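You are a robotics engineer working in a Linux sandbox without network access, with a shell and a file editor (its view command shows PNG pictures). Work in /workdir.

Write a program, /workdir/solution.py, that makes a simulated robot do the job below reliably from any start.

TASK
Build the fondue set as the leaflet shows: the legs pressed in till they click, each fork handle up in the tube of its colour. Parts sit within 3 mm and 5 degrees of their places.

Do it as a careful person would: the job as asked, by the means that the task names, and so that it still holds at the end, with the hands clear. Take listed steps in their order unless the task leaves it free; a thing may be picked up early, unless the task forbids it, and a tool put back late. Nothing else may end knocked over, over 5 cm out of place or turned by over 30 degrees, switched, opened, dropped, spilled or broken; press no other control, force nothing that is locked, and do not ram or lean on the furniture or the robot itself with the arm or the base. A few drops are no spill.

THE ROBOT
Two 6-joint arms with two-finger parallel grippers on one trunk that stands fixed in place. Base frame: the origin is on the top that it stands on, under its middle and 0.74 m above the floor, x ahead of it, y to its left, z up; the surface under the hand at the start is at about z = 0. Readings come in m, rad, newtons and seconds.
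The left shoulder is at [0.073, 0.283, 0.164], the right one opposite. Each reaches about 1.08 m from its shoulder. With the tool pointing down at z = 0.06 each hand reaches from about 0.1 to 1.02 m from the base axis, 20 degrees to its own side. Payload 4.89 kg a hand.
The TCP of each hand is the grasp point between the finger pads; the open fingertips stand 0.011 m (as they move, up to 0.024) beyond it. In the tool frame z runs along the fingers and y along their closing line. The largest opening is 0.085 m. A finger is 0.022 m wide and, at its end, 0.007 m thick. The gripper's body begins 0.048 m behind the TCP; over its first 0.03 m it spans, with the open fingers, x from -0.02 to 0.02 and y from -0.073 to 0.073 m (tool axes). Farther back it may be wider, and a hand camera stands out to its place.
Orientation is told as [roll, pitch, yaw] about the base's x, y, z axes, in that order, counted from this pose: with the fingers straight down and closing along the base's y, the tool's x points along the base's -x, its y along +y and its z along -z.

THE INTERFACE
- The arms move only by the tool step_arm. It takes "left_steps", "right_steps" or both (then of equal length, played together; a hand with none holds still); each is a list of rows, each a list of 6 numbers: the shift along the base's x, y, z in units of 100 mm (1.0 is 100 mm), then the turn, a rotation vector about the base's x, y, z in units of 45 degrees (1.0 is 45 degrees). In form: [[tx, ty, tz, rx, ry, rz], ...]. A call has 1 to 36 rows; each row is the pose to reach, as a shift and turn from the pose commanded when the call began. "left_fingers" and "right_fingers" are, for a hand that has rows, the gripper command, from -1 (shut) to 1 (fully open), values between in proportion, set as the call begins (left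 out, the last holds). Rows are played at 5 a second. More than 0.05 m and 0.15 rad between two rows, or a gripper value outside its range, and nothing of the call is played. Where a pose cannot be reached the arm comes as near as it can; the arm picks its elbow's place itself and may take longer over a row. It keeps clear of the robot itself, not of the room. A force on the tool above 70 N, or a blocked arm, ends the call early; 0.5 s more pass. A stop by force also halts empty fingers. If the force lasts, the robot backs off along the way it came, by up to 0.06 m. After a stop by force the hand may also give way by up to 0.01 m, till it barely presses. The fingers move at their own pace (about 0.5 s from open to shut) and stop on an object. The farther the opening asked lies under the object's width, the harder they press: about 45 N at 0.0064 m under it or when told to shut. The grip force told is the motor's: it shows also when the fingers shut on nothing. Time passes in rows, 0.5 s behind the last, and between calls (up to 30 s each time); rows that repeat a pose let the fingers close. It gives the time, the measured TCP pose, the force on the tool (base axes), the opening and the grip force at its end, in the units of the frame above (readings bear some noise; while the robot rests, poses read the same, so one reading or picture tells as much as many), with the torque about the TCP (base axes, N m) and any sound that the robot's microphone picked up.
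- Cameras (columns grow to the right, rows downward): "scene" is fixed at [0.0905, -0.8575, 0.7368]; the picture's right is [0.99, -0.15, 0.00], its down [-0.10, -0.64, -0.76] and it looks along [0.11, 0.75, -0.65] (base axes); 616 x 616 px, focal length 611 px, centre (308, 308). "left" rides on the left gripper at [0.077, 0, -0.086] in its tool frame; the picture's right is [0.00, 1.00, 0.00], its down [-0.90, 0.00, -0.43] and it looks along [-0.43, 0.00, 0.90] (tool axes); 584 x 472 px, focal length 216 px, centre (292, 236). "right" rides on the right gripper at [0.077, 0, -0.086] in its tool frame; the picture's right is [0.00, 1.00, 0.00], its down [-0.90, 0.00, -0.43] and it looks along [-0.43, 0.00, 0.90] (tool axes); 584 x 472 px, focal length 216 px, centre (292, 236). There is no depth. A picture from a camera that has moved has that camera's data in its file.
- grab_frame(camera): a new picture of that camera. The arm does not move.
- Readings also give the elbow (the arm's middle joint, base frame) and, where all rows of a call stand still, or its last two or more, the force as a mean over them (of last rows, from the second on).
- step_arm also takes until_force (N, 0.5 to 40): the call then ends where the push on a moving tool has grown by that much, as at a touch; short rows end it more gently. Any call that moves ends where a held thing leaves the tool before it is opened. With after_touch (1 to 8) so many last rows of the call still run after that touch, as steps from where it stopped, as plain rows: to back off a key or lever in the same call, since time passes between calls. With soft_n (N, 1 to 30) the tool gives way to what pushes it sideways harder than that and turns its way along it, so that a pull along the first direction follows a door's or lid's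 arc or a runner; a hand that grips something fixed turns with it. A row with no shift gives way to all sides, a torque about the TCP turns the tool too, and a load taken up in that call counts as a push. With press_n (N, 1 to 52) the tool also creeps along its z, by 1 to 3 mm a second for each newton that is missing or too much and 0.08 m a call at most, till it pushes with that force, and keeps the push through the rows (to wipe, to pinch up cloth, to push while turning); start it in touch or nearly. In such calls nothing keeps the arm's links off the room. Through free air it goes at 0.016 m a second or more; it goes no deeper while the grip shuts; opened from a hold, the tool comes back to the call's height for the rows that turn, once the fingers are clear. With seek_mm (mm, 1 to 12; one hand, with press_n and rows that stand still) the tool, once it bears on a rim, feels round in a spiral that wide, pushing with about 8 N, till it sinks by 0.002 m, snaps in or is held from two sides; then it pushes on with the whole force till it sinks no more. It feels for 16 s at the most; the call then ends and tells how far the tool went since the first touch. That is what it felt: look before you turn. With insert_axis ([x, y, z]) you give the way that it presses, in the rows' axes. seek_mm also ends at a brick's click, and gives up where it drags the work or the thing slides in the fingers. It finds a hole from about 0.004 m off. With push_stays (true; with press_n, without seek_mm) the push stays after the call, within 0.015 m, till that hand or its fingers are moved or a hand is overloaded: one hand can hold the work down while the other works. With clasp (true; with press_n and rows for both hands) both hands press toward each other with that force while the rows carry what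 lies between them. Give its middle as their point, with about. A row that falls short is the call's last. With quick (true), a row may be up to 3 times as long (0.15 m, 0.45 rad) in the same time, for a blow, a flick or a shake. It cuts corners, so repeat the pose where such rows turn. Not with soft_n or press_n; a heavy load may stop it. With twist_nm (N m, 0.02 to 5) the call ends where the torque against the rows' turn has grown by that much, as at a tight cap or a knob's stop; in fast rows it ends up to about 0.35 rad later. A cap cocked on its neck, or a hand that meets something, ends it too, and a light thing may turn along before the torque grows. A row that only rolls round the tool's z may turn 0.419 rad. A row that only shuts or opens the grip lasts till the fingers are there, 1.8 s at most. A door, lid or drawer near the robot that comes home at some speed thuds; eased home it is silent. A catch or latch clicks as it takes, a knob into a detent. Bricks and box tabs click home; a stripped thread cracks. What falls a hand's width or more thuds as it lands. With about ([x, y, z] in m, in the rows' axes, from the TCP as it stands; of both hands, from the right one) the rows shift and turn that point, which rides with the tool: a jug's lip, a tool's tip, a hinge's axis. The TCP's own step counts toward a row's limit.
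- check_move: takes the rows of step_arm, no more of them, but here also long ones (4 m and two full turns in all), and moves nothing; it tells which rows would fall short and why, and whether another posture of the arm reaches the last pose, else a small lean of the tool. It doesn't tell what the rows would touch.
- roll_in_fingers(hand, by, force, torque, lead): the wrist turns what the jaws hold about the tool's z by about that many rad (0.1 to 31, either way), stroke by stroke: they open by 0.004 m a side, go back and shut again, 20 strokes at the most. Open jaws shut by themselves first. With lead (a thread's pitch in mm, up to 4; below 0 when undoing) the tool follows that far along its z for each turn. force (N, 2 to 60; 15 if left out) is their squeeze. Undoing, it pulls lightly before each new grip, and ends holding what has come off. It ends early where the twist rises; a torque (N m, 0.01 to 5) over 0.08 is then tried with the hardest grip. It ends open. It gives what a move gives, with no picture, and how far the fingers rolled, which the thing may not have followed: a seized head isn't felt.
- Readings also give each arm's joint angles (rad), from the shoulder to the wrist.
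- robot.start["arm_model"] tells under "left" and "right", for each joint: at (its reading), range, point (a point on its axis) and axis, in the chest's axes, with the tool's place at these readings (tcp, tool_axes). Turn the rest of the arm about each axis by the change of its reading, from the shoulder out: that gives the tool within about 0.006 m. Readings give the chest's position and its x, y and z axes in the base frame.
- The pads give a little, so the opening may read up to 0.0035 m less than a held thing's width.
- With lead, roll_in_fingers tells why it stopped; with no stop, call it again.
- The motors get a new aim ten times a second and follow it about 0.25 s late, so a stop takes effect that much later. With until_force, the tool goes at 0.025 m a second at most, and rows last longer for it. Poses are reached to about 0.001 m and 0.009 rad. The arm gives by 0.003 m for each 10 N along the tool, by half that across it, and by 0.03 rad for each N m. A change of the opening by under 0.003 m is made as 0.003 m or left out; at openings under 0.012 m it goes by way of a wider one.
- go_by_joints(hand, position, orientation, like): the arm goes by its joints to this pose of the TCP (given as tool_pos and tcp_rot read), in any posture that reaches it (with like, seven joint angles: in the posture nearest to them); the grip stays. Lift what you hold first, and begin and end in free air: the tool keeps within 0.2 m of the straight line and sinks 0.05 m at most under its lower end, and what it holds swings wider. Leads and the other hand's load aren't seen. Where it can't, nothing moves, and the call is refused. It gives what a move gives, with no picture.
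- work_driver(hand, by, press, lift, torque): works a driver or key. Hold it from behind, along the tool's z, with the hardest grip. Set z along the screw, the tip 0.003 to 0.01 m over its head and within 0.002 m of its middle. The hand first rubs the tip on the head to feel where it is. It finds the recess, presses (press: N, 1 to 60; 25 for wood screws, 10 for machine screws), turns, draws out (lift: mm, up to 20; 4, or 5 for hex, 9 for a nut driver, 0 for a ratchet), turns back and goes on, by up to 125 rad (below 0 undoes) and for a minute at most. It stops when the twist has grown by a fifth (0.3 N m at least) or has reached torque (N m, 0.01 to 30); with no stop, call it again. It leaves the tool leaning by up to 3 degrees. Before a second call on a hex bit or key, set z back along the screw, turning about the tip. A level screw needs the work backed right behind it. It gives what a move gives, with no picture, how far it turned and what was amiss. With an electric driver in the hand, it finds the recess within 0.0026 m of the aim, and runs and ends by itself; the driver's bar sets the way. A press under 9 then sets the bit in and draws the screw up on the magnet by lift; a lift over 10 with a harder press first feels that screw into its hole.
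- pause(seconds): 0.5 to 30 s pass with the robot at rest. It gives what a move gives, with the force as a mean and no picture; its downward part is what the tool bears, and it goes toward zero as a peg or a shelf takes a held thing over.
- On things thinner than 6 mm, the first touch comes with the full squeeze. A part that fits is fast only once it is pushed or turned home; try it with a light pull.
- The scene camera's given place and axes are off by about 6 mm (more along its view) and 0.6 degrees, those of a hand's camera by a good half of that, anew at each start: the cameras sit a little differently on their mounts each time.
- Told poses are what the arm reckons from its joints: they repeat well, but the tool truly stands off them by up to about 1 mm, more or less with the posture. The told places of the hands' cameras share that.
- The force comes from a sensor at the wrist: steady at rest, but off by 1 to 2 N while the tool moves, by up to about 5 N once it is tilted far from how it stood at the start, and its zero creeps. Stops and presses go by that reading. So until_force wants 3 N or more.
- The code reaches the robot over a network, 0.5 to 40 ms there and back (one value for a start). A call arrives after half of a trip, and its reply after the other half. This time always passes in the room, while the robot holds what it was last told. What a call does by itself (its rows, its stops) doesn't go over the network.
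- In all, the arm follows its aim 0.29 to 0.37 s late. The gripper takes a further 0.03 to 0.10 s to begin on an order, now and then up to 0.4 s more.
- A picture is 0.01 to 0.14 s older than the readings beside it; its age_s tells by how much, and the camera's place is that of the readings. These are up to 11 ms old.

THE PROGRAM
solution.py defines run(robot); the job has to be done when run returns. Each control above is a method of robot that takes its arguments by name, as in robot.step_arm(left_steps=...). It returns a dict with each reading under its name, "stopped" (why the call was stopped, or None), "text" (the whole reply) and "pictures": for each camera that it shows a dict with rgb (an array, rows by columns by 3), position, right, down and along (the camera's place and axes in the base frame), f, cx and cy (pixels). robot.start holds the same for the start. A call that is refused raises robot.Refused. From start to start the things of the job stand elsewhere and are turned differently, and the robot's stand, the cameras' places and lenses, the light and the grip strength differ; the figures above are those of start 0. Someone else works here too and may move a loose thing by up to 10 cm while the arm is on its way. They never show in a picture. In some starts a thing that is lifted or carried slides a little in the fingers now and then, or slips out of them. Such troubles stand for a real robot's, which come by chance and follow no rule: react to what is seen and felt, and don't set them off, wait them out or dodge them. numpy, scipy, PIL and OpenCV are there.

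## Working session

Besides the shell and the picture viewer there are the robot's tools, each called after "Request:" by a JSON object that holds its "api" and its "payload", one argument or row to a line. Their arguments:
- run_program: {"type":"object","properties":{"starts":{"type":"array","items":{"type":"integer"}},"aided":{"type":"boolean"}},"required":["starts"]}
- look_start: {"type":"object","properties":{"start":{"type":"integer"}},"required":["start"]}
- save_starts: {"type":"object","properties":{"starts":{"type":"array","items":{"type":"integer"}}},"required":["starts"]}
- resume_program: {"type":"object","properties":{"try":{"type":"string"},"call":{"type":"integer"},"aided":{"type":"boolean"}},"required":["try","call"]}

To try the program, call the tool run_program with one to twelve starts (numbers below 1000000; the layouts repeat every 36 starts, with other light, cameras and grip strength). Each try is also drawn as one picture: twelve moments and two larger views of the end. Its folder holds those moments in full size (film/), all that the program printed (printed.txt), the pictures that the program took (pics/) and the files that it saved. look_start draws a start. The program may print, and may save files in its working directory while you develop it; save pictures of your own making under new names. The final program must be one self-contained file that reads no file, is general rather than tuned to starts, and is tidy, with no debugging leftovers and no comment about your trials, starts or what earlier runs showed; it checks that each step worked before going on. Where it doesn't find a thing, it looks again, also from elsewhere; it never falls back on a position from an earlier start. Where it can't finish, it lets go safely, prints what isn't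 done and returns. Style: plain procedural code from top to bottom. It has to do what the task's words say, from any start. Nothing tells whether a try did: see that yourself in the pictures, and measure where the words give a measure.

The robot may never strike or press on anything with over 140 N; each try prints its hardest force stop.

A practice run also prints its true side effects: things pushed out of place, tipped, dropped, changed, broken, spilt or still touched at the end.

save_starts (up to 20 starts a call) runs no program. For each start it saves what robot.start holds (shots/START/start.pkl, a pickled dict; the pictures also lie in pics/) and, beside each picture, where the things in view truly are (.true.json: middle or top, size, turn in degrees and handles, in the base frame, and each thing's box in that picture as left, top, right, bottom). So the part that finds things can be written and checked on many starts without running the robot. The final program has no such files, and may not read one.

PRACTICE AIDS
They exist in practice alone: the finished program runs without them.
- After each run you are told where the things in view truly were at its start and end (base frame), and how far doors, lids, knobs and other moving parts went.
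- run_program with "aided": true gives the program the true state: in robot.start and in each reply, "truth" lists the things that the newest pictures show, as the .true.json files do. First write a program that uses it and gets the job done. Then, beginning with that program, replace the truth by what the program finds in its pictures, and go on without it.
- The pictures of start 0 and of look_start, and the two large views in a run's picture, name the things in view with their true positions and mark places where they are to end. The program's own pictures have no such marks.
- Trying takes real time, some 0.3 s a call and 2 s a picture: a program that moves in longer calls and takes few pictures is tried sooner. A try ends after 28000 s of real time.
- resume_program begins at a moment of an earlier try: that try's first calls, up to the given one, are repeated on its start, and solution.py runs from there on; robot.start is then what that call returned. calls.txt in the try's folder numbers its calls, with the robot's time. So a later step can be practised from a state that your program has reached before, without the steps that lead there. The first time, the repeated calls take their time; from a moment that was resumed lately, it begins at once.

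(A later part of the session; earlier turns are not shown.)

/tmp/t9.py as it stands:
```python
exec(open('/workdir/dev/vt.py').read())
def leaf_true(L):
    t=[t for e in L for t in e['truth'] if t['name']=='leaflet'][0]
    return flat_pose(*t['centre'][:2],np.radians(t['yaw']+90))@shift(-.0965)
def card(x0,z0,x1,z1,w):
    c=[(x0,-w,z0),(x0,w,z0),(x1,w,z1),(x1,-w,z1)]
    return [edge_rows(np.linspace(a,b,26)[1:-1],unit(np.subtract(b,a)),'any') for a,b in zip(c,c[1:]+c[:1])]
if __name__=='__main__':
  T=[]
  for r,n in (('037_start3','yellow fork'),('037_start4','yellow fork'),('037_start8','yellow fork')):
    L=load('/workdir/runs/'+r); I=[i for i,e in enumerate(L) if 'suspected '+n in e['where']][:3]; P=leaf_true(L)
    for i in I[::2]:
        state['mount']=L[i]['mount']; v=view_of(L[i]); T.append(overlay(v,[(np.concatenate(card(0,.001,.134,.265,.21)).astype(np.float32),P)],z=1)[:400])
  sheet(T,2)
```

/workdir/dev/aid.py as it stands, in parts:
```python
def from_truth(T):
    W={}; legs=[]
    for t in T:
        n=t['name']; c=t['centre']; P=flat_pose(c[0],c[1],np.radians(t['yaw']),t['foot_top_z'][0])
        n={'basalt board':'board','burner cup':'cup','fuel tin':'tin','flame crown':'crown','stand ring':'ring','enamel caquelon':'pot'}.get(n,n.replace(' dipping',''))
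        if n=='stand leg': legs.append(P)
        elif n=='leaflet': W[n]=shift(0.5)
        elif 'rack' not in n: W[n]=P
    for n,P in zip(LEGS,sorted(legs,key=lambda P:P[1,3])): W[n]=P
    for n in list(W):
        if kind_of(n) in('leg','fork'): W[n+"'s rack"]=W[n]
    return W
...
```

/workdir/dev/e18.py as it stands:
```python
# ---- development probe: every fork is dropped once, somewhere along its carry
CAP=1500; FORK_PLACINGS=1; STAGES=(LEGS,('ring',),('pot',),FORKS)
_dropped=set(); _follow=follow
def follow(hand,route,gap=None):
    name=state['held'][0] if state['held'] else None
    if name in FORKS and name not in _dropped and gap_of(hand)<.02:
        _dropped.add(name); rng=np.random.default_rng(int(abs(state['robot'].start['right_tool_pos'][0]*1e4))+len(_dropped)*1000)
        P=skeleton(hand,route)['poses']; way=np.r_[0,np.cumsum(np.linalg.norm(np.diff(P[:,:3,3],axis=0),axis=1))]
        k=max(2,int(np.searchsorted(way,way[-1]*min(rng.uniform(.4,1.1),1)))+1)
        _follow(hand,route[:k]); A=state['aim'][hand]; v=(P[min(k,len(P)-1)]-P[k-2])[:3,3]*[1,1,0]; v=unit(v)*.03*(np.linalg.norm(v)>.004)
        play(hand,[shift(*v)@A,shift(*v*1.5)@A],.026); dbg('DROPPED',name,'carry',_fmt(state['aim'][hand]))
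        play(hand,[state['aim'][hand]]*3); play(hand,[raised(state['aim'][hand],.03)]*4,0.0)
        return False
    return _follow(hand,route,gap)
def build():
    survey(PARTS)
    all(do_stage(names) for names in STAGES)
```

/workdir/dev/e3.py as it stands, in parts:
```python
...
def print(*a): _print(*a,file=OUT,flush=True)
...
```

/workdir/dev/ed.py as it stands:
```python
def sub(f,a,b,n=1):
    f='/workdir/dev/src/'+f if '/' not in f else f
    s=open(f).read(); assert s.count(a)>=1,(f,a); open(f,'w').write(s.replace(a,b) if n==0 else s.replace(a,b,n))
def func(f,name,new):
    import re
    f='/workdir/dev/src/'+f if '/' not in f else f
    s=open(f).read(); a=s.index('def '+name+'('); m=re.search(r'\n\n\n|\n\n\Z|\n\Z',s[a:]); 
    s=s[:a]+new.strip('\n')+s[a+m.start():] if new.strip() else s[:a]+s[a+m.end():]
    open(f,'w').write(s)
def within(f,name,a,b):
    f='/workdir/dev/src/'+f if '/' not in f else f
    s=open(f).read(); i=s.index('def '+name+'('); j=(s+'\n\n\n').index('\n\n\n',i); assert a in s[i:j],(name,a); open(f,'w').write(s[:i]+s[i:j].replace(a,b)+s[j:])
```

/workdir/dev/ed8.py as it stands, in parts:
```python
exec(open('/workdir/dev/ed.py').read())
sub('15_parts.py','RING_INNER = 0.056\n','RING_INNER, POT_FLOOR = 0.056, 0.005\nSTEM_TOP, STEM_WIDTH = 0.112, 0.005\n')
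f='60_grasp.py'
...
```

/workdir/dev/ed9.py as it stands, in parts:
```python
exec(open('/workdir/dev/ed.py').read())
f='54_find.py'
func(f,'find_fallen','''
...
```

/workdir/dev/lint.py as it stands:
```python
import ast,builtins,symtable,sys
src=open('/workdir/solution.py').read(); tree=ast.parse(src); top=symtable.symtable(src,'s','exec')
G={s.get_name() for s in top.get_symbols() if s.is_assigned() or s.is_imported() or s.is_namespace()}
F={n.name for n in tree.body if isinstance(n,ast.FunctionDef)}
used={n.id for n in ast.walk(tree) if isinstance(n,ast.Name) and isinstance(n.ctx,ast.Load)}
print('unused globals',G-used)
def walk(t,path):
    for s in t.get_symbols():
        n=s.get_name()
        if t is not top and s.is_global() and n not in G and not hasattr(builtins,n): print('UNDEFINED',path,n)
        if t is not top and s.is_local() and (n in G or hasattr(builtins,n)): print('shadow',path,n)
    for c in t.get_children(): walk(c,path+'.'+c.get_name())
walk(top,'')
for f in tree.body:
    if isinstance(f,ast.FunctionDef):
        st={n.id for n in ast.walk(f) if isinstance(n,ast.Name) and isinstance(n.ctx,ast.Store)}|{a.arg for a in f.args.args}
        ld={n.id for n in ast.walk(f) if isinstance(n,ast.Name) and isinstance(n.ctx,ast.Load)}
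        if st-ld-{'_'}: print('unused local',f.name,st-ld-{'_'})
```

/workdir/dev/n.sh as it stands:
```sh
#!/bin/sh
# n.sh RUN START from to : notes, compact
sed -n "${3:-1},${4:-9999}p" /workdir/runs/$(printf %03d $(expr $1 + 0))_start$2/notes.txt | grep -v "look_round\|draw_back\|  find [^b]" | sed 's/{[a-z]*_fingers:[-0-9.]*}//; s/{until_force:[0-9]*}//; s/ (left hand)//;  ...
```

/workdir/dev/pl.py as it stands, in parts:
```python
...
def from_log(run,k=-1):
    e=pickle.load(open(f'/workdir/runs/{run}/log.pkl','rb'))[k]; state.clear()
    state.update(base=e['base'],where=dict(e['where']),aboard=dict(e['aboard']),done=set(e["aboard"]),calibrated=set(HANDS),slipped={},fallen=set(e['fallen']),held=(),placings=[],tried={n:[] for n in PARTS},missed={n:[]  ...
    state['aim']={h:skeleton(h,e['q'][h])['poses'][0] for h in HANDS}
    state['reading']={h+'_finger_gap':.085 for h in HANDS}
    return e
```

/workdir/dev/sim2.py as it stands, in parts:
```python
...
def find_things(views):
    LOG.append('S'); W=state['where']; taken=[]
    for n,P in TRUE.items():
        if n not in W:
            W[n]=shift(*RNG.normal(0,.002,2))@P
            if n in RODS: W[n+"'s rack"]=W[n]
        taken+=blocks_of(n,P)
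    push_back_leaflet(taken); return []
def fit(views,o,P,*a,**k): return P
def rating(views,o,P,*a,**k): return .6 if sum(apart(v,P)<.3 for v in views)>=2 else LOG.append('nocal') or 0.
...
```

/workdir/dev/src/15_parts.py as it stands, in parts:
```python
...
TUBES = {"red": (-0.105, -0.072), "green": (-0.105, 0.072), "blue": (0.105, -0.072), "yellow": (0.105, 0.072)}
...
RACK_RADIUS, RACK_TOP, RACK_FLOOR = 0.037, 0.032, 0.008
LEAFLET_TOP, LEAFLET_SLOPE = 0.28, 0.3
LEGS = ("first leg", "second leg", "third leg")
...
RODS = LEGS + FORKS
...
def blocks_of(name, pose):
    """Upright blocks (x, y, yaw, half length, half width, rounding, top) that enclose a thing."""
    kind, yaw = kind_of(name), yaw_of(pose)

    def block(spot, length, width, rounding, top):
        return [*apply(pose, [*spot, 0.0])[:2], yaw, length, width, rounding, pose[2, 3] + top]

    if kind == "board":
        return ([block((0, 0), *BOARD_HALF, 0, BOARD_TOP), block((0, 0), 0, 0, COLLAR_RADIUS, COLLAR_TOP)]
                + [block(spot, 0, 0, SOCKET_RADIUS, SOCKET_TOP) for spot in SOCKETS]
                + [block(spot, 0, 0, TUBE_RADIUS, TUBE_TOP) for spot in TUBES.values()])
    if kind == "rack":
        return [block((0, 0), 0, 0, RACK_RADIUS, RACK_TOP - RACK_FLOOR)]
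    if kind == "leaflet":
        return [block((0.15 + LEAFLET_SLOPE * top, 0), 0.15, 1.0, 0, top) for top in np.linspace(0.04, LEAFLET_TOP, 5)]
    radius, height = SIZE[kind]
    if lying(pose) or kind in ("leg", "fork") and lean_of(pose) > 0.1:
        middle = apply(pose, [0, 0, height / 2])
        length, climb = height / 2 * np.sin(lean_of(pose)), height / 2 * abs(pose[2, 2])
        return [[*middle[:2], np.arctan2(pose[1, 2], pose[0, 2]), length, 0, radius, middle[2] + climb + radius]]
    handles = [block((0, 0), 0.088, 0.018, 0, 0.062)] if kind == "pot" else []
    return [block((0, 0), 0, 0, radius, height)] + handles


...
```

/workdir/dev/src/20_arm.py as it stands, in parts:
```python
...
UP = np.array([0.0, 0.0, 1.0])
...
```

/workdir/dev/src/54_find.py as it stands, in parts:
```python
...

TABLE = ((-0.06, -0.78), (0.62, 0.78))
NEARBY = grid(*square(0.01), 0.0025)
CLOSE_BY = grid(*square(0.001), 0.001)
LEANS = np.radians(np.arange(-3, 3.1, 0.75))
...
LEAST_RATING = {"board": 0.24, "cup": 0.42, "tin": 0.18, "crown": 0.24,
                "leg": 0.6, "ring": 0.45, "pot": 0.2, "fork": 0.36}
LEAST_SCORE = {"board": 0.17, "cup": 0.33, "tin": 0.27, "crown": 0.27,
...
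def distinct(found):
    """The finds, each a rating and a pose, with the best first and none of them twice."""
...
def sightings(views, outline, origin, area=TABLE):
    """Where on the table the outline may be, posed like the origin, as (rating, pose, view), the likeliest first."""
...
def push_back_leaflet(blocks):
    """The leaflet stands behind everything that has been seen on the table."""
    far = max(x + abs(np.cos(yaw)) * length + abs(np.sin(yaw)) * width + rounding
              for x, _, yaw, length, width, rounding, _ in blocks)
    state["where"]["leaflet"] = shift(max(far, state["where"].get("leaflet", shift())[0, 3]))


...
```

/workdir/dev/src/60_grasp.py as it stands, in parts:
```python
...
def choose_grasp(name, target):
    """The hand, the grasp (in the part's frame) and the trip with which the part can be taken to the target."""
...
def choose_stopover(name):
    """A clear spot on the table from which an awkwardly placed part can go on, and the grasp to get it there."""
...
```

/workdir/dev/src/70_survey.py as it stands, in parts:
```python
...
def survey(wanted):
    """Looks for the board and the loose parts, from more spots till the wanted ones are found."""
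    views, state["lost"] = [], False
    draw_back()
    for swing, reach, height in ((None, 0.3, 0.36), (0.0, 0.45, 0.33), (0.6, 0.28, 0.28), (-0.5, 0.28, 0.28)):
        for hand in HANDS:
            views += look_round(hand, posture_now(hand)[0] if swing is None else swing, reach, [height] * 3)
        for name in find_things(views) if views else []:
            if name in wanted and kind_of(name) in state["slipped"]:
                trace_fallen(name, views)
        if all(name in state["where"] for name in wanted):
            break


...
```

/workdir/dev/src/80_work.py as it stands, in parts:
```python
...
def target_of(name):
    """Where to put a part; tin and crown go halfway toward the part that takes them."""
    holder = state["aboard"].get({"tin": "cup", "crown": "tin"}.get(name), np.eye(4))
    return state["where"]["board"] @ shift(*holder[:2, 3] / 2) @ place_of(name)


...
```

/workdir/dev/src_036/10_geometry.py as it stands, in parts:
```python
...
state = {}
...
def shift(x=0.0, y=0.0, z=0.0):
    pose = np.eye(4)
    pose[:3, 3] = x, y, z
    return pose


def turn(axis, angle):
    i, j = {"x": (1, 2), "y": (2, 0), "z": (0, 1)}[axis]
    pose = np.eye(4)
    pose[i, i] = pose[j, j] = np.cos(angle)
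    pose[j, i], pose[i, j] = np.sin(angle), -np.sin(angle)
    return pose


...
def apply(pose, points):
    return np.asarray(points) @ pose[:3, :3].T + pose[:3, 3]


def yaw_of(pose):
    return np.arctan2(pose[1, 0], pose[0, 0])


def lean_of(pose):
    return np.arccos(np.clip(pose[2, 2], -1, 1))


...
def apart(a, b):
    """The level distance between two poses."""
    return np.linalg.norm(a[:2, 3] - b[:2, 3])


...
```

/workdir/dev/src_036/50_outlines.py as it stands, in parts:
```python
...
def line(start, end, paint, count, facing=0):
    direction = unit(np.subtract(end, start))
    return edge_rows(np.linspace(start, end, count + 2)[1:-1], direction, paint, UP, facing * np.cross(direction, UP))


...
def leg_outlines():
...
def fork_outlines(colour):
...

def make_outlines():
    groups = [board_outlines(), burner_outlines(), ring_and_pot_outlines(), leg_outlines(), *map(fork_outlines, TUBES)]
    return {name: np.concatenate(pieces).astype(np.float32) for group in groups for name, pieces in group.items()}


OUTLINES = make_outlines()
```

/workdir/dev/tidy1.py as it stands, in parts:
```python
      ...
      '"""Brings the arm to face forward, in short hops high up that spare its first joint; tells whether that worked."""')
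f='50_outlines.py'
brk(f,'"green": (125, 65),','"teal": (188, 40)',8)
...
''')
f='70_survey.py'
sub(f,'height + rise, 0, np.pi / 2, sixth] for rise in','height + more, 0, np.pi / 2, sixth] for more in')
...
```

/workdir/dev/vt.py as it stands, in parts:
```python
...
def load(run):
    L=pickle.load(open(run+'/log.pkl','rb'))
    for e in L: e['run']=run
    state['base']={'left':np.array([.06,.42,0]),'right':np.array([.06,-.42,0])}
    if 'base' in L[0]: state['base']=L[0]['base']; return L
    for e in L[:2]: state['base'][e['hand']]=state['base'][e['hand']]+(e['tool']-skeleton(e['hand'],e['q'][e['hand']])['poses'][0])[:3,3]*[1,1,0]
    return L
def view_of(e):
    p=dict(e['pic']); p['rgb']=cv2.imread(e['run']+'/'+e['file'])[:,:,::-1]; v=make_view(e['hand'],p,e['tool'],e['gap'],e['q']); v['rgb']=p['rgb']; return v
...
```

View /tmp/f.jpg

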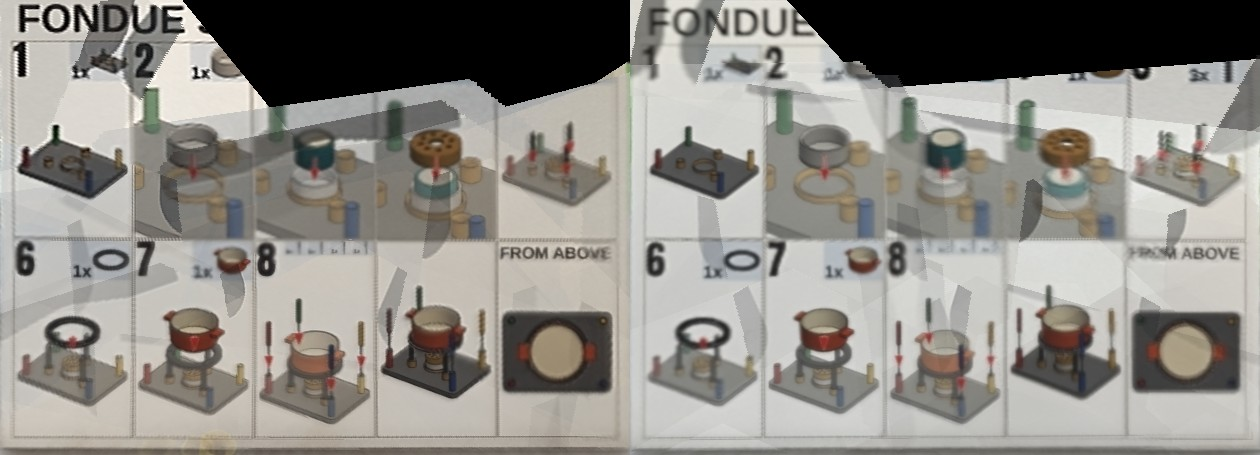

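```bash
cd /workdir && cat > /tmp/p4.py <<'E'
exec(open('/workdir/dev/ed.py').read())
sub('15_parts.py','LEAFLET_TOP, LEAFLET_SLOPE = 0.28, 0.3','LEAFLET_HALF, LEAFLET_TOP, LEAFLET_SLOPE = 0.21, 0.28, 0.56')
sub('15_parts.py','''        return [block((0.15 + LEAFLET_SLOPE * top, 0), 0.15, 1.0, 0, top) for top in np.linspace(0.04, LEAFLET_TOP, 5)]
''','''        return [block((0.095 + LEAFLET_SLOPE * top, 0), 0.1, LEAFLET_HALF, 0, top)
                for top in np.linspace(0.02, LEAFLET_TOP, 14)]
    if kind == "backdrop":
        return [block((0.15 + 0.3 * top, 0), 0.15, 1.0, 0, top) for top in np.linspace(0.04, LEAFLET_TOP, 5)]
''')
sub('50_outlines.py','def make_outlines():','''def leaflet_outlines():
    """The page's edges, the band of grey pictures and the dark view from above."""
    def path(corners, paint, count):
        return [line((*a, 0), (*b, 0), paint, count) for a, b in zip(corners, corners[1:])]

    page = np.concatenate(
        path([(0.3, LEAFLET_HALF), (0, LEAFLET_HALF), (0, -LEAFLET_HALF), (0.3, -LEAFLET_HALF)], "any", 16)
        + path([(0.22, 0.1207), (0.144, 0.1207), (0.144, 0), (0.144, -0.122), (0.22, -0.122)], "dark", 6)
        + path([(0.042, -0.1253), (0.042, -0.1973), (0.096, -0.1973), (0.096, -0.1253), (0.042, -0.1253)], "dark", 6))
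    page[:, :12] = apply(turn("y", -np.arctan2(1, LEAFLET_SLOPE)), page[:, :12].reshape(-1, 4, 3)).reshape(-1, 12)
    return {"leaflet": [page]}


def make_outlines():''')
sub('50_outlines.py','''leg_outlines(), *map(fork_outlines, TUBES)]
''','''leg_outlines(), leaflet_outlines()]
    groups += [fork_outlines(colour) for colour in TUBES]
''')
func('54_find.py','push_back_leaflet','''
def push_back(blocks):
    """The backdrop keeps the hands off the leaflet, which stands behind everything that has been seen on the table."""
    far = max(x + abs(np.cos(yaw)) * length + abs(np.sin(yaw)) * width + rounding
              for x, _, yaw, length, width, rounding, _ in blocks)
    state["where"]["backdrop"] = shift(max(far, state["where"].get("backdrop", shift())[0, 3]))


def find_leaflet(views):
    """Notes just where the leaflet stands, so that a hand can fetch a part that has fallen close to it."""
    _, pose, _ = distinct([find for yaw in np.radians(np.arange(-12, 13, 2))
                           for find in sightings(views, "leaflet", turn("z", yaw), BACK_OF_TABLE)])[0]
    pose = fit(views, OUTLINES["leaflet"], pose, [0.004, 0.004, 0, 0, 0, 0.02])
    if rating(views, "leaflet", pose, CLOSE_BY) > LEAST_RATING["leaflet"]:
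        state["where"]["leaflet"] = pose
        push_back([[*pose[:2, 3], 0, 0.1, 0, 0, 0]])
''')
sub('54_find.py','push_back_leaflet(taken)','push_back(taken)')
sub('70_survey.py','push_back_leaflet(','push_back(')
sub('54_find.py','TABLE = ((-0.06, -0.78), (0.62, 0.78))\n','TABLE = ((-0.06, -0.78), (0.62, 0.78))\nBACK_OF_TABLE = ((0.42, -0.4), (0.64, 0.4))\n')
sub('54_find.py','''"pot": 0.2, "fork": 0.36}''','''"pot": 0.2, "fork": 0.36, "leaflet": 0.3}''')
within('70_survey.py','survey','''        for name in find_things''','''        if views and state["slipped"] and "leaflet" not in state["where"]:
            find_leaflet(views)
        for name in find_things''')
E
python3 /tmp/p4.py; sed -i "s/W\[n\]=shift(0.5)/W['backdrop']=shift(0.5)/" dev/pl.py; grep -n "leaflet" dev/sim2.py dev/aid.py | cut -c1-160
cat > /tmp/t11.py <<'E'
__name__='x'; exec(open('/tmp/t9.py').read())
seen=set()
for r in sorted(glob.glob('/workdir/runs/0[23]*_start*'),reverse=True):
    s=int(r.split('start')[-1])
    if s in seen or not os.path.exists(r+'/log.pkl'): continue
    L=load(r)
    if len(L)<30 or not any(t['name']=='leaflet' for e in L for t in e['truth']) or not L[0]['tag'].startswith('look_round'): continue
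    seen.add(s); P=leaf_true(L); state['mount']=L[29]['mount']; V=[view_of(e) for e in L[:6]]; state['where']={}
    t=time.time(); F=distinct([f for yaw in np.radians(np.arange(-12,13,2)) for f in sightings(V,'leaflet',turn('z',yaw),BACK_OF_TABLE)])
    Q=fit(V,OUTLINES['leaflet'],F[0][1],[.004,.004,0,0,0,.02]); far=[f for f in F if apart(f[1],P)>.03]
    W=fit(V,OUTLINES['leaflet'],far[0][1],[.004,.004,0,0,0,.02])
    print(s,'%.2f %.2f'%(F[0][0],rating(V,'leaflet',Q,CLOSE_BY)),'err',((Q-P)[:2,3]*1000).round(0),round(np.degrees(yaw_of(Q)-yaw_of(P)),1),'false %.2f %.2f'%(far[0][0],rating(V,'leaflet',W,CLOSE_BY)),'%.0fs'%(time.time()-t),end=' | ' if len(seen)%2 else '\n')
E
OPENBLAS_NUM_THREADS=1 timeout 570 python3 /tmp/t11.py
```

```text
dev/sim2.py:16:    s=seed%20; W=from_truth(truth(s)); W={n:P for n,P in W.items() if 'rack' not in n and n!='leaflet'}; rng=np.random.default_rng(seed)
dev/sim2.py:42:    push_back_leaflet(taken); return []
dev/aid.py:7:        elif n=='leaflet': W[n]=shift(0.5)
8 0.48 0.47 err [1. 1.] -0.4 false 0.29 0.25 3s | 6 0.41 0.41 err [ 1. -0.] -0.5 false 0.24 0.14 2s
4 0.59 0.60 err [0. 1.] -1.1 false 0.27 0.25 2s | 3 0.48 0.49 err [1. 1.] -0.9 false 0.26 0.27 3s
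2 0.36 0.35 err [-4.  3.] 0.2 false 0.21 0.18 3s | 1 0.53 0.53 err [1. 1.] -1.1 false 0.28 0.26 3s
9 0.52 0.51 err [1. 1.] -0.2 false 0.24 0.20 4s | 7 0.46 0.45 err [-1.  1.] 0.6 false 0.26 0.15 4s
5 0.47 0.48 err [2. 1.] -0.8 false 0.27 0.26 3s | 11 0.42 0.41 err [ 1. -1.] 0.1 false 0.26 0.21 3s
25 0.44 0.48 err [0. 3.] -0.7 false 0.28 0.30 3s | 254 0.40 0.40 err [-4.  4.] -0.4 false 0.22 0.24 3s
152 0.50 0.50 err [-1.  0.] -0.4 false 0.27 0.26 4s | 110 0.46 0.46 err [2. 1.] -1.4 false 0.24 0.26 3s
91 0.41 0.39 err [3. 1.] -0.7 false 0.23 0.21 4s | 90 0.53 0.53 err [-1.  0.] 0.2 false 0.26 0.25 3s
89 0.45 0.45 err [1. 2.] -0.5 false 0.25 0.15 3s | 88 0.51 0.53 err [1. 3.] -1.0 false 0.21 0.20 4s
87 0.57 0.55 err [-1.  1.] -0.7 false 0.25 0.24 4s | 86 0.39 0.36 err [1. 2.] -0.9 false 0.24 0.24 3s
85 0.44 0.28 err [2. 5.] -0.1 false 0.25 0.22 3s | 84 0.48 0.48 err [0. 0.] -0.7 false 0.28 0.25 3s
115 0.47 0.44 err [-1.  2.] -0.1 false 0.27 0.25 4s | 114 0.38 0.38 err [3. 1.] -0.5 false 0.25 0.23 3s
109 0.56 0.55 err [1. 1.] -0.9 false 0.25 0.25 3s | 55 0.46 0.46 err [ 3. -1.] -0.5 false 0.28 0.27 3s
51 0.60 0.59 err [-2. -0.] 0.1 false 0.27 0.27 4s | 42 0.46 0.46 err [1. 1.] -0.6 false 0.27 0.23 3s
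53 0.38 0.33 err [2. 1.] 0.5 false 0.24 0.20 4s | 48 0.46 0.45 err [2. 1.] -0.7 false 0.25 0.21 4s
47 0.47 0.46 err [3. 0.] -0.0 false 0.27 0.27 3s | 44 0.48 0.48 err [0. 0.] -0.2 false 0.27 0.26 3s
83 0.45 0.43 err [3. 0.] 0.5 false 0.30 0.27 4s | 82 0.55 0.59 err [1. 2.] -0.3 false 0.29 0.25 3s
81 0.57 0.57 err [ 1. -2.] -0.4 false 0.27 0.25 4s | 80 0.49 0.48 err [1. 0.] -0.5 false 0.28 0.26 4s
79 0.46 0.44 err [ 2. -0.] 0.4 false 0.25 0.25 3s | 78 0.42 0.40 err [1. 3.] -0.5 false 0.25 0.21 3s
75 0.47 0.47 err [-1.  2.] -0.9 false 0.26 0.25 3s | 74 0.39 0.39 err [0. 0.] -1.2 false 0.23 0.17 3s
73 0.56 0.58 err [1. 1.] -1.1 false 0.25 0.26 4s | 72 0.45 0.43 err [-1.  1.] 0.0 false 0.24 0.23 4s
54 0.57 0.58 err [-1.  0.] -0.3 false 0.30 0.31 4s | 52 0.54 0.56 err [-1.  2.] -0.6 false 0.26 0.25 4s
50 0.40 0.39 err [ 1. -1.] 0.0 false 0.24 0.16 4s | 49 0.46 0.44 err [ 2. -1.] -1.1 false 0.25 0.25 5s
46 0.53 0.53 err [-2.  0.] -1.1 false 0.27 0.25 4s | 45 0.55 0.53 err [3. 1.] -0.6 false 0.26 0.24 4s
43 0.46 0.43 err [ 3. -2.] 0.1 false 0.25 0.25 4s | 
```

```bash
cd /workdir && cat > /tmp/p5.py <<'E'
exec(open('/workdir/dev/ed.py').read())
func('54_find.py','find_leaflet','''
def find_leaflet(views):
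    """Notes just where the leaflet stands, so that a hand can fetch a part that has fallen close to it."""
    score, pose, _ = distinct([find for yaw in np.radians(np.arange(-12, 13, 2))
                               for find in sightings(views, "leaflet", turn("z", yaw), BACK_OF_TABLE)])[0]
    if score > LEAST_RATING["leaflet"]:
        state["where"]["leaflet"], state["where"]["backdrop"] = pose, shift(pose[0, 3] + 0.1)
''')
sub('54_find.py','"leaflet": 0.3}','"leaflet": 0.33}')
E
python3 /tmp/p5.py; sed -i "s/push_back_leaflet/push_back/; s/n!='leaflet'/n not in('leaflet','backdrop')/" dev/sim2.py; sed -i "s/W\[n\]=shift(0.5)/W['backdrop']=shift(0.5)/" dev/aid.py
cat > /tmp/t12.py <<'E'
exec(open('/workdir/dev/pl.py').read())
exec(open('/workdir/dev/vt.py').read().split("exec(src); ")[1].split('\n',1)[1])
for r,n in (('037_start3','yellow fork'),('037_start4','yellow fork'),('037_start8','yellow fork'),('037_start4','red fork'),('036_start7','green fork')):
    L=load('/workdir/runs/'+r); i=[i for i,e in enumerate(L) if n in e['fallen']][0]
    from_log(r,i); state['where']['backdrop']=state['where'].pop('leaflet'); find_leaflet([view_of(e) for e in L[:6]])
    t=time.time(); c=choose_grasp(n,target_of(n)); s=None
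    if not c: c,s=choose_stopover(n)
    print(r,n,state['where']['leaflet'][:2,3],c and (c[0],c[1][:3,3],round(np.degrees(lean_of(c[1])))),s is not None and s[:3,3],'%.1fs'%(time.time()-t))
E
OPENBLAS_NUM_THREADS=1 python3 /tmp/t12.py
```

```text
037_start3 yellow fork [ 0.53 -0.05] ('left', array([-0.02,  0.  ,  0.05]), 90) [0.32 0.28 0.01] 0.9s
037_start4 yellow fork [0.55 0.16] ('right', array([-0.02,  0.  ,  0.17]), 134) False 0.4s
037_start8 yellow fork [0.55 0.08] None False 7.7s
037_start4 red fork [0.55 0.16] ('left', array([-0.02,  0.  ,  0.19]), 134) False 0.4s
036_start7 green fork [ 0.55 -0.04] ('left', array([-0.02,  0.  ,  0.17]), 90) [0.39 0.14 0.01] 1.0s
```

```bash
cd /workdir && W=150 sh dev/n.sh 37 1 249 336 | grep -v "^#.*\(rise\|let_go\|attempt\)" | head -70; echo ......; W=170 sh dev/n.sh 37 1 522 536; echo ......; W=170 sh dev/n.sh 37 3 379 393
```

```text
>>> install [blue fork left <-21.5 0.0 164.6 y180.0 l118.0> None]
locate blue fork v56 score 0.88 <249.4 206.3 51.4 y8.3 l103.4> ERR 1.1 0.2 1.0 tilt 104
#189 grip:1616 l t=412.1 p=[0.0857 0.1862 0.0941] F=[0.0 0.5 0.9] g=0.0225  
#190 grip:1617 l t=415.6 p=[0.0857 0.1857 0.0342] F=[0.3 0.9 0.6] g=0.0225  
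locate blue fork v57 score 0.83 <249.2 205.8 51.5 y8.4 l103.3> ERR 0.8 0.1 1.2 tilt 104
#192 grip:1627 l t=417.4 p=[0.0857 0.1857 0.0342] F=[0.2 0.4 0.9] g=0.0127  
#194 grip:1642 l t=418.9 p=[0.0857 0.1857 0.0342] F=[0.2 0.6 1.0] g=0.0127  
grip [blue fork left <-21.5 0.0 164.6 y180.0 l118.0> v56] -> <134.8 0.0 96.1 y-179.5 l118.2>  
#195 lift_out:1652 l t=421.2 p=[0.0857 0.1858 0.0646] F=[0.3 0.8 0.1] g=0.0127  
#196 lift_out:1656 l t=422.6 p=[0.0856 0.1857 0.1043] F=[0.2 0.8 0.4] g=0.0127  
lift_out [blue fork left] -> True  
#197 carry:1675 l t=426.9 p=[0.1064 0.0566 0.2706] F=[-0.1 0.9 0.9] g=0.0127  
#198 carry:1675 l t=431.0 p=[0.1792 -0.0661 0.2697] F=[-0.8 0.2 1.5] g=0.0127  
held_pose blue fork v59 score 0.63 -> 0.63  <190.4 -84.0 105.5 y-57.1 l0.1> ERR -1.4 3.2 -1.0 tilt 1
board v59 True score 0.04 share 0.05 ERR -0.2 0.4 -0.3 yaw -0.0
#200 put:1714 l t=433.3 p=[0.179 -0.066 0.2401] F=[-0.6 -0.4 1.8] g=0.0127  
held_pose blue fork v60 score 0.61 -> 0.61  <190.3 -83.8 75.9 y-57.2 l0.1> ERR -1.6 3.3 -1.6 tilt 1
board v60 True score 0.30 share 0.26 ERR -0.1 -0.1 -0.3 yaw -0.0
#202 put:1714 l t=434.6 p=[0.179 -0.066 0.2402] F=[-0.6 -0.3 1.8] g=0.0127  
#203 lower:1683 l t=436.3 p=[0.1789 -0.0657 0.2339] F=[-1.1 0.6 2.5] g=0.0127  ['stopped in row 6
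#204 lower:1685 l t=453.5 p=[0.179 -0.0639 0.2321] F=[-1.4 -0.2 11.1] g=0.0127 {press_n:8 seek_mm:4} ['the left tool went since the first touch: [0.00
#206 lower:1687 l t=455.4 p=[0.1786 -0.0646 0.2322] F=[-1.3 0.1 2.7] g=0.0127  ['stopped in row 3
lower [blue fork left <178.9 -65.9 180.2 y123.2 l118.2>] -> False  
#208 carry:1675 l t=458.0 p=[0.1796 -0.0657 0.2704] F=[-0.7 0.5 1.0] g=0.0127  
held_pose blue fork v61 score 0.56 -> 0.56  <190.4 -82.4 106.0 y-57.2 l0.4> ERR -1.2 4.1 -2.5 tilt 1
board v61 True score 0.04 share 0.05 ERR 0.2 1.3 -0.3 yaw -0.0
#210 put:1714 l t=460.5 p=[0.1791 -0.0645 0.2397] F=[-0.6 0.2 1.8] g=0.0127  
held_pose blue fork v62 score 0.37 -> 0.37  <189.9 -82.4 75.4 y-57.2 l0.3> ERR -1.7 3.7 -3.1 tilt 1
board v62 True score 0.29 share 0.26 ERR 0.0 0.0 -0.3 yaw -0.0
#212 put:1714 l t=461.7 p=[0.179 -0.0656 0.2399] F=[-0.8 0.2 1.9] g=0.0127  
#213 lower:1683 l t=463.5 p=[0.1786 -0.0655 0.2326] F=[-0.6 0.2 2.9] g=0.0127  ['stopped in row 6
#214 lower:1685 l t=480.8 p=[0.1791 -0.0643 0.2309] F=[-1.6 -0.5 8.2] g=0.0127 {press_n:8 seek_mm:4} ['the left tool went since the first touch: [0.00
#216 lower:1687 l t=482.8 p=[0.1787 -0.0641 0.2309] F=[-0.8 -0.3 2.7] g=0.0127  ['stopped in row 3
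lower [blue fork left <179.0 -65.8 180.2 y123.2 l118.2>] -> False  
#218 carry:1675 l t=485.3 p=[0.1792 -0.0656 0.2703] F=[-0.7 0.6 0.9] g=0.0127  
held_pose blue fork v63 score 0.25 -> 0.25  <190.0 -82.0 105.9 y-57.3 l0.5> ERR -0.6 4.3 -3.6 tilt 1
board v63 True score 0.04 share 0.05 ERR -0.2 -0.3 -0.3 yaw -0.0
#220 put:1714 l t=487.8 p=[0.1792 -0.0657 0.2399] F=[-1.4 0.9 1.4] g=0.0127  
held_pose blue fork v64 score 0.32 -> 0.32  <190.2 -83.3 75.6 y-57.0 l0.2> ERR -1.5 3.7 -3.9 tilt 1
board v64 True score 0.29 share 0.26 ERR -0.0 0.4 -0.3 yaw -0.1
#222 put:1714 l t=489.0 p=[0.1792 -0.0657 0.2399] F=[-1.2 0.9 1.7] g=0.0127  
#223 lower:1683 l t=491.0 p=[0.179 -0.0657 0.231] F=[-0.7 0.5 2.4] g=0.0127  ['stopped in row 7
#224 lower:1685 l t=508.2 p=[0.1792 -0.0645 0.2296] F=[-0.8 0.1 9.1] g=0.0127 {press_n:8 seek_mm:4} ['the left tool went since the first touch: [0.000
#226 lower:1687 l t=510.3 p=[0.1789 -0.0645 0.2296] F=[-0.5 0.2 2.0] g=0.0127  ['stopped in row 3
lower [blue fork left <178.9 -65.5 180.2 y123.2 l118.2>] -> False  
#228 carry:1675 l t=516.3 p=[0.101 0.0766 0.2696] F=[0.0 0.7 0.7] g=0.0127  
#229 carry:1675 l t=520.3 p=[0.0858 0.1863 0.1241] F=[0.1 1.7 0.3] g=0.0127  
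#230 lower:1683 l t=527.4 p=[0.086 0.1853 0.0353] F=[-0.9 0.9 1.6] g=0.0127  ['stopped in row 32
lower [blue fork left <85.7 185.8 34.2 y7.1 l138.5>] -> True  
put [blue fork left <134.8 0.0 96.1 y-179.5 l118.2>] -> False  (1.3s)
<<< install  -> False  (1.9s)
>>> survey [[red fork green fork blue fork yellow fork]]
find board [0.3866 <124.0 -191.6 0.0 y92.9 l0.0>]
find blue fork [0.7261 <249.2 205.7 51.5 y7.0 l103.3>]
find_things [[v65 v66 v67 v68 v69 v70]] -> []  
<<< survey  -> None  (1.1s)
>>> install [blue fork left <-21.5 0.0 144.6 y180.0 l118.0> None]
locate blue fork v71 score 0.63 <249.0 206.2 51.5 y7.0 l103.3> ERR 4.8 0.4 2.2 tilt 103
#251 grip:1616 l t=577.9 p=[0.1045 0.1874 0.0997] F=[-0.3 1.1 0.9] g=0.0225  
#252 grip:1617 l t=581.6 p=[0.1047 0.1871 0.0391] F=[0.1 1.6 1.0] g=0.0225  
locate blue fork v72 score 0.85 <246.2 205.7 51.2 y7.0 l103.0> ERR 1.9 -0.3 2.4 tilt 103
#254 grip:1627 l t=583.5 p=[0.1046 0.1871 0.0391] F=[0.0 1.6 1.1] g=0.0127  
#256 grip:1642 l t=584.9 p=[0.1046 0.1871 0.0391] F=[0.1 1.5 1.0] g=0.0127  
......
>>> install [green fork left <-20.0 0.0 131.9 y180.0 l134.0> None]
locate green fork v117 score 0.66 <185.0 -4.5 7.9 y86.8 l90.1> ERR 0.3 -0.1 0.7 tilt 90
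#402 grip:1616 l t=952.6 p=[0.3167 -0.0137 0.0875] F=[-2.0 -1.4 -4.0] g=0.0225  
#403 grip:1617 l t=956.1 p=[0.3168 -0.0139 0.0279] F=[-1.9 -1.1 -3.4] g=0.0225  
locate green fork v118 score 0.55 <184.7 -4.3 8.2 y86.5 l90.1> ERR -0.1 -0.0 1.1 tilt 90
#405 grip:1627 l t=957.9 p=[0.3168 -0.0138 0.028] F=[-1.4 -1.1 -3.6] g=0.0127  
#407 grip:1642 l t=959.4 p=[0.3168 -0.0138 0.028] F=[-1.5 -1.1 -3.7] g=0.0127  
grip [green fork left <-20.0 0.0 131.9 y180.0 l134.0> v117] -> <81.5 0.0 106.2 y172.7 l134.0>  
#408 lift_out:1652 l t=961.6 p=[0.3167 -0.0137 0.0577] F=[-1.9 -1.2 -5.1] g=0.0127  
#409 lift_out:1656 l t=963.1 p=[0.3167 -0.0135 0.0978] F=[-1.4 -1.0 -4.7] g=0.0127  
lift_out [green fork left] -> True  
#410 carry:1675 l t=965.5 p=[0.2857 -0.0569 0.3284] F=[-1.0 -0.5 -3.1] g=0.0  ['heard: thud' 'stopped in row 9: the held thing left the tool; the commanded pose is now th
#411 let_go:1575 l t=967.4 p=[0.2854 -0.0572 0.3286] F=[-0.9 0.1 -3.5] g=0.0425  
#412 rise:498 l t=969.0 p=[0.2854 -0.0574 0.3981] F=[-0.9 -0.3 -4.2] g=0.0425  
put [green fork left <81.5 0.0 106.2 y172.7 l134.0>] -> False  
......
>>> install [green fork left <-21.0 0.0 168.3 y180.0 l126.0> None]
locate green fork v86 score 0.72 <325.3 275.4 6.6 y-45.1 l90.0> ERR 1.5 -0.3 0.6 tilt 90
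#284 grip:1616 l t=617.4 p=[0.4438 0.1557 0.0872] F=[0.4 -0.4 0.9] g=0.022  
#285 grip:1617 l t=620.9 p=[0.4439 0.1558 0.0276] F=[0.3 -0.4 1.2] g=0.022  
locate green fork v87 score 0.70 <325.3 275.6 6.6 y134.7 l90.0> ERR 1.3 -0.1 0.6 tilt 90
#287 grip:1627 l t=622.7 p=[0.4438 0.1558 0.0276] F=[0.3 -0.4 1.3] g=0.0128  
#289 grip:1642 l t=624.1 p=[0.4438 0.1558 0.0276] F=[0.6 -0.3 1.3] g=0.0128  
grip [green fork left <-21.0 0.0 168.3 y180.0 l126.0> v86] -> <124.0 -0.0 116.0 y179.6 l126.0>  
#290 lift_out:1652 l t=626.4 p=[0.4437 0.1558 0.0577] F=[0.1 -0.7 0.6] g=0.0128  
#291 lift_out:1656 l t=627.9 p=[0.4437 0.1559 0.0981] F=[0.4 -0.5 0.5] g=0.0128  
lift_out [green fork left] -> True  
#292 carry:1675 l t=630.0 p=[0.4043 0.1218 0.2748] F=[0.4 -0.3 0.6] g=0.0  ['heard: thud' 'stopped in row 8: the held thing left the tool; the commanded pose is now the m
#293 let_go:1575 l t=631.7 p=[0.4045 0.1219 0.2745] F=[0.5 -0.2 0.5] g=0.042  
#294 rise:498 l t=633.4 p=[0.4041 0.1221 0.3452] F=[0.3 -0.7 0.5] g=0.042  
put [green fork left <124.0 -0.0 116.0 y179.6 l126.0>] -> False  
```

```bash
cd /workdir && for f in runs/0[23]*/notes.txt; do grep -n "^  lower \[" $f | sed 's/  lower \[//; s/ <.*> */ /; s/\] -//' | awk -v f=$f '{r=$NF; if ($NF ~ /s\)$/) r=$(NF-1); n=$1; sub(/^[0-9]*:/,"",n); if (r=="False") {s=s" "n":F"; p=n} else if (p==n) {s=s" T"; p=""}} END {if (s) print f, s}'; done | sed 's/runs\///; s/\/notes.txt//' | cut -c1-150
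```

```text
024_start47  crown:F crown:F crown:F T
025_start42  first:F T green:F green:F green:F T
035_start25  red:F red:F red:F T
037_start1  blue:F blue:F blue:F T
```

```bash
cd /workdir && cat > /tmp/p6.py <<'E'
exec(open('/workdir/dev/ed.py').read())
within('80_work.py','put','''    for _ in range(3):
''','''    # A rod may have swung between the pads, which the camera hardly shows, so further tries aim a little aside.
    for aside in np.array([0.0, 0.005, -0.005]) * (name in RODS):
''')
within('80_work.py','put','release = target_of(name) @ spin','release = shift(*aside * np.cross(UP, tool[:3, 1])) @ target_of(name) @ spin')
E
python3 /tmp/p6.py; sh dev/build.sh; python3 dev/lint.py; sh dev/build.sh dev/e18.py; OPENBLAS_NUM_THREADS=1 timeout 560 python3 dev/sim2.py 0 20 | tail -4 | cut -c1-200
```

```text
1904 solution.py
unused globals {'run'}
shadow .grid.genexpr k
shadow .blocks_of kind
shadow .balls_of kind
shadow .plan_trip k
shadow .straight k
shadow .follow.genexpr k
shadow .robot_shapes k
shadow .make_view k
shadow .project k
shadow .project.genexpr k
shadow .edge_errors k
shadow .variants_of kind
shadow .refine kind
shadow .settle_fallen kind
shadow .find_part kind
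shadow .is_possible kind
shadow .on_side kind
shadow .landings_of kind
shadow .locate kind
shadow .tool_on kind
shadow .grasps_on kind
shadow .side_grasp kind
shadow .side_grasps kind
shadow .tumbled_grasps kind
shadow .same_looking kind
shadow .same_looking k
shadow .best_release kind
shadow .best_release k
shadow .choose_grasp kind
shadow .choose_grasp k
shadow .resting_pose kind
shadow .choose_stopover kind
shadow .choose_stopover k
shadow .trace_fallen least
shadow .place_of kind
shadow .grip kind
shadow .lift_out kind
shadow .put kind
2036 solution.py
17 MISSING 10 ['third leg'] g0.042 B [ 0.378 -0.033] 170 S cup:r tin:rSS
failed 1 of 20
```

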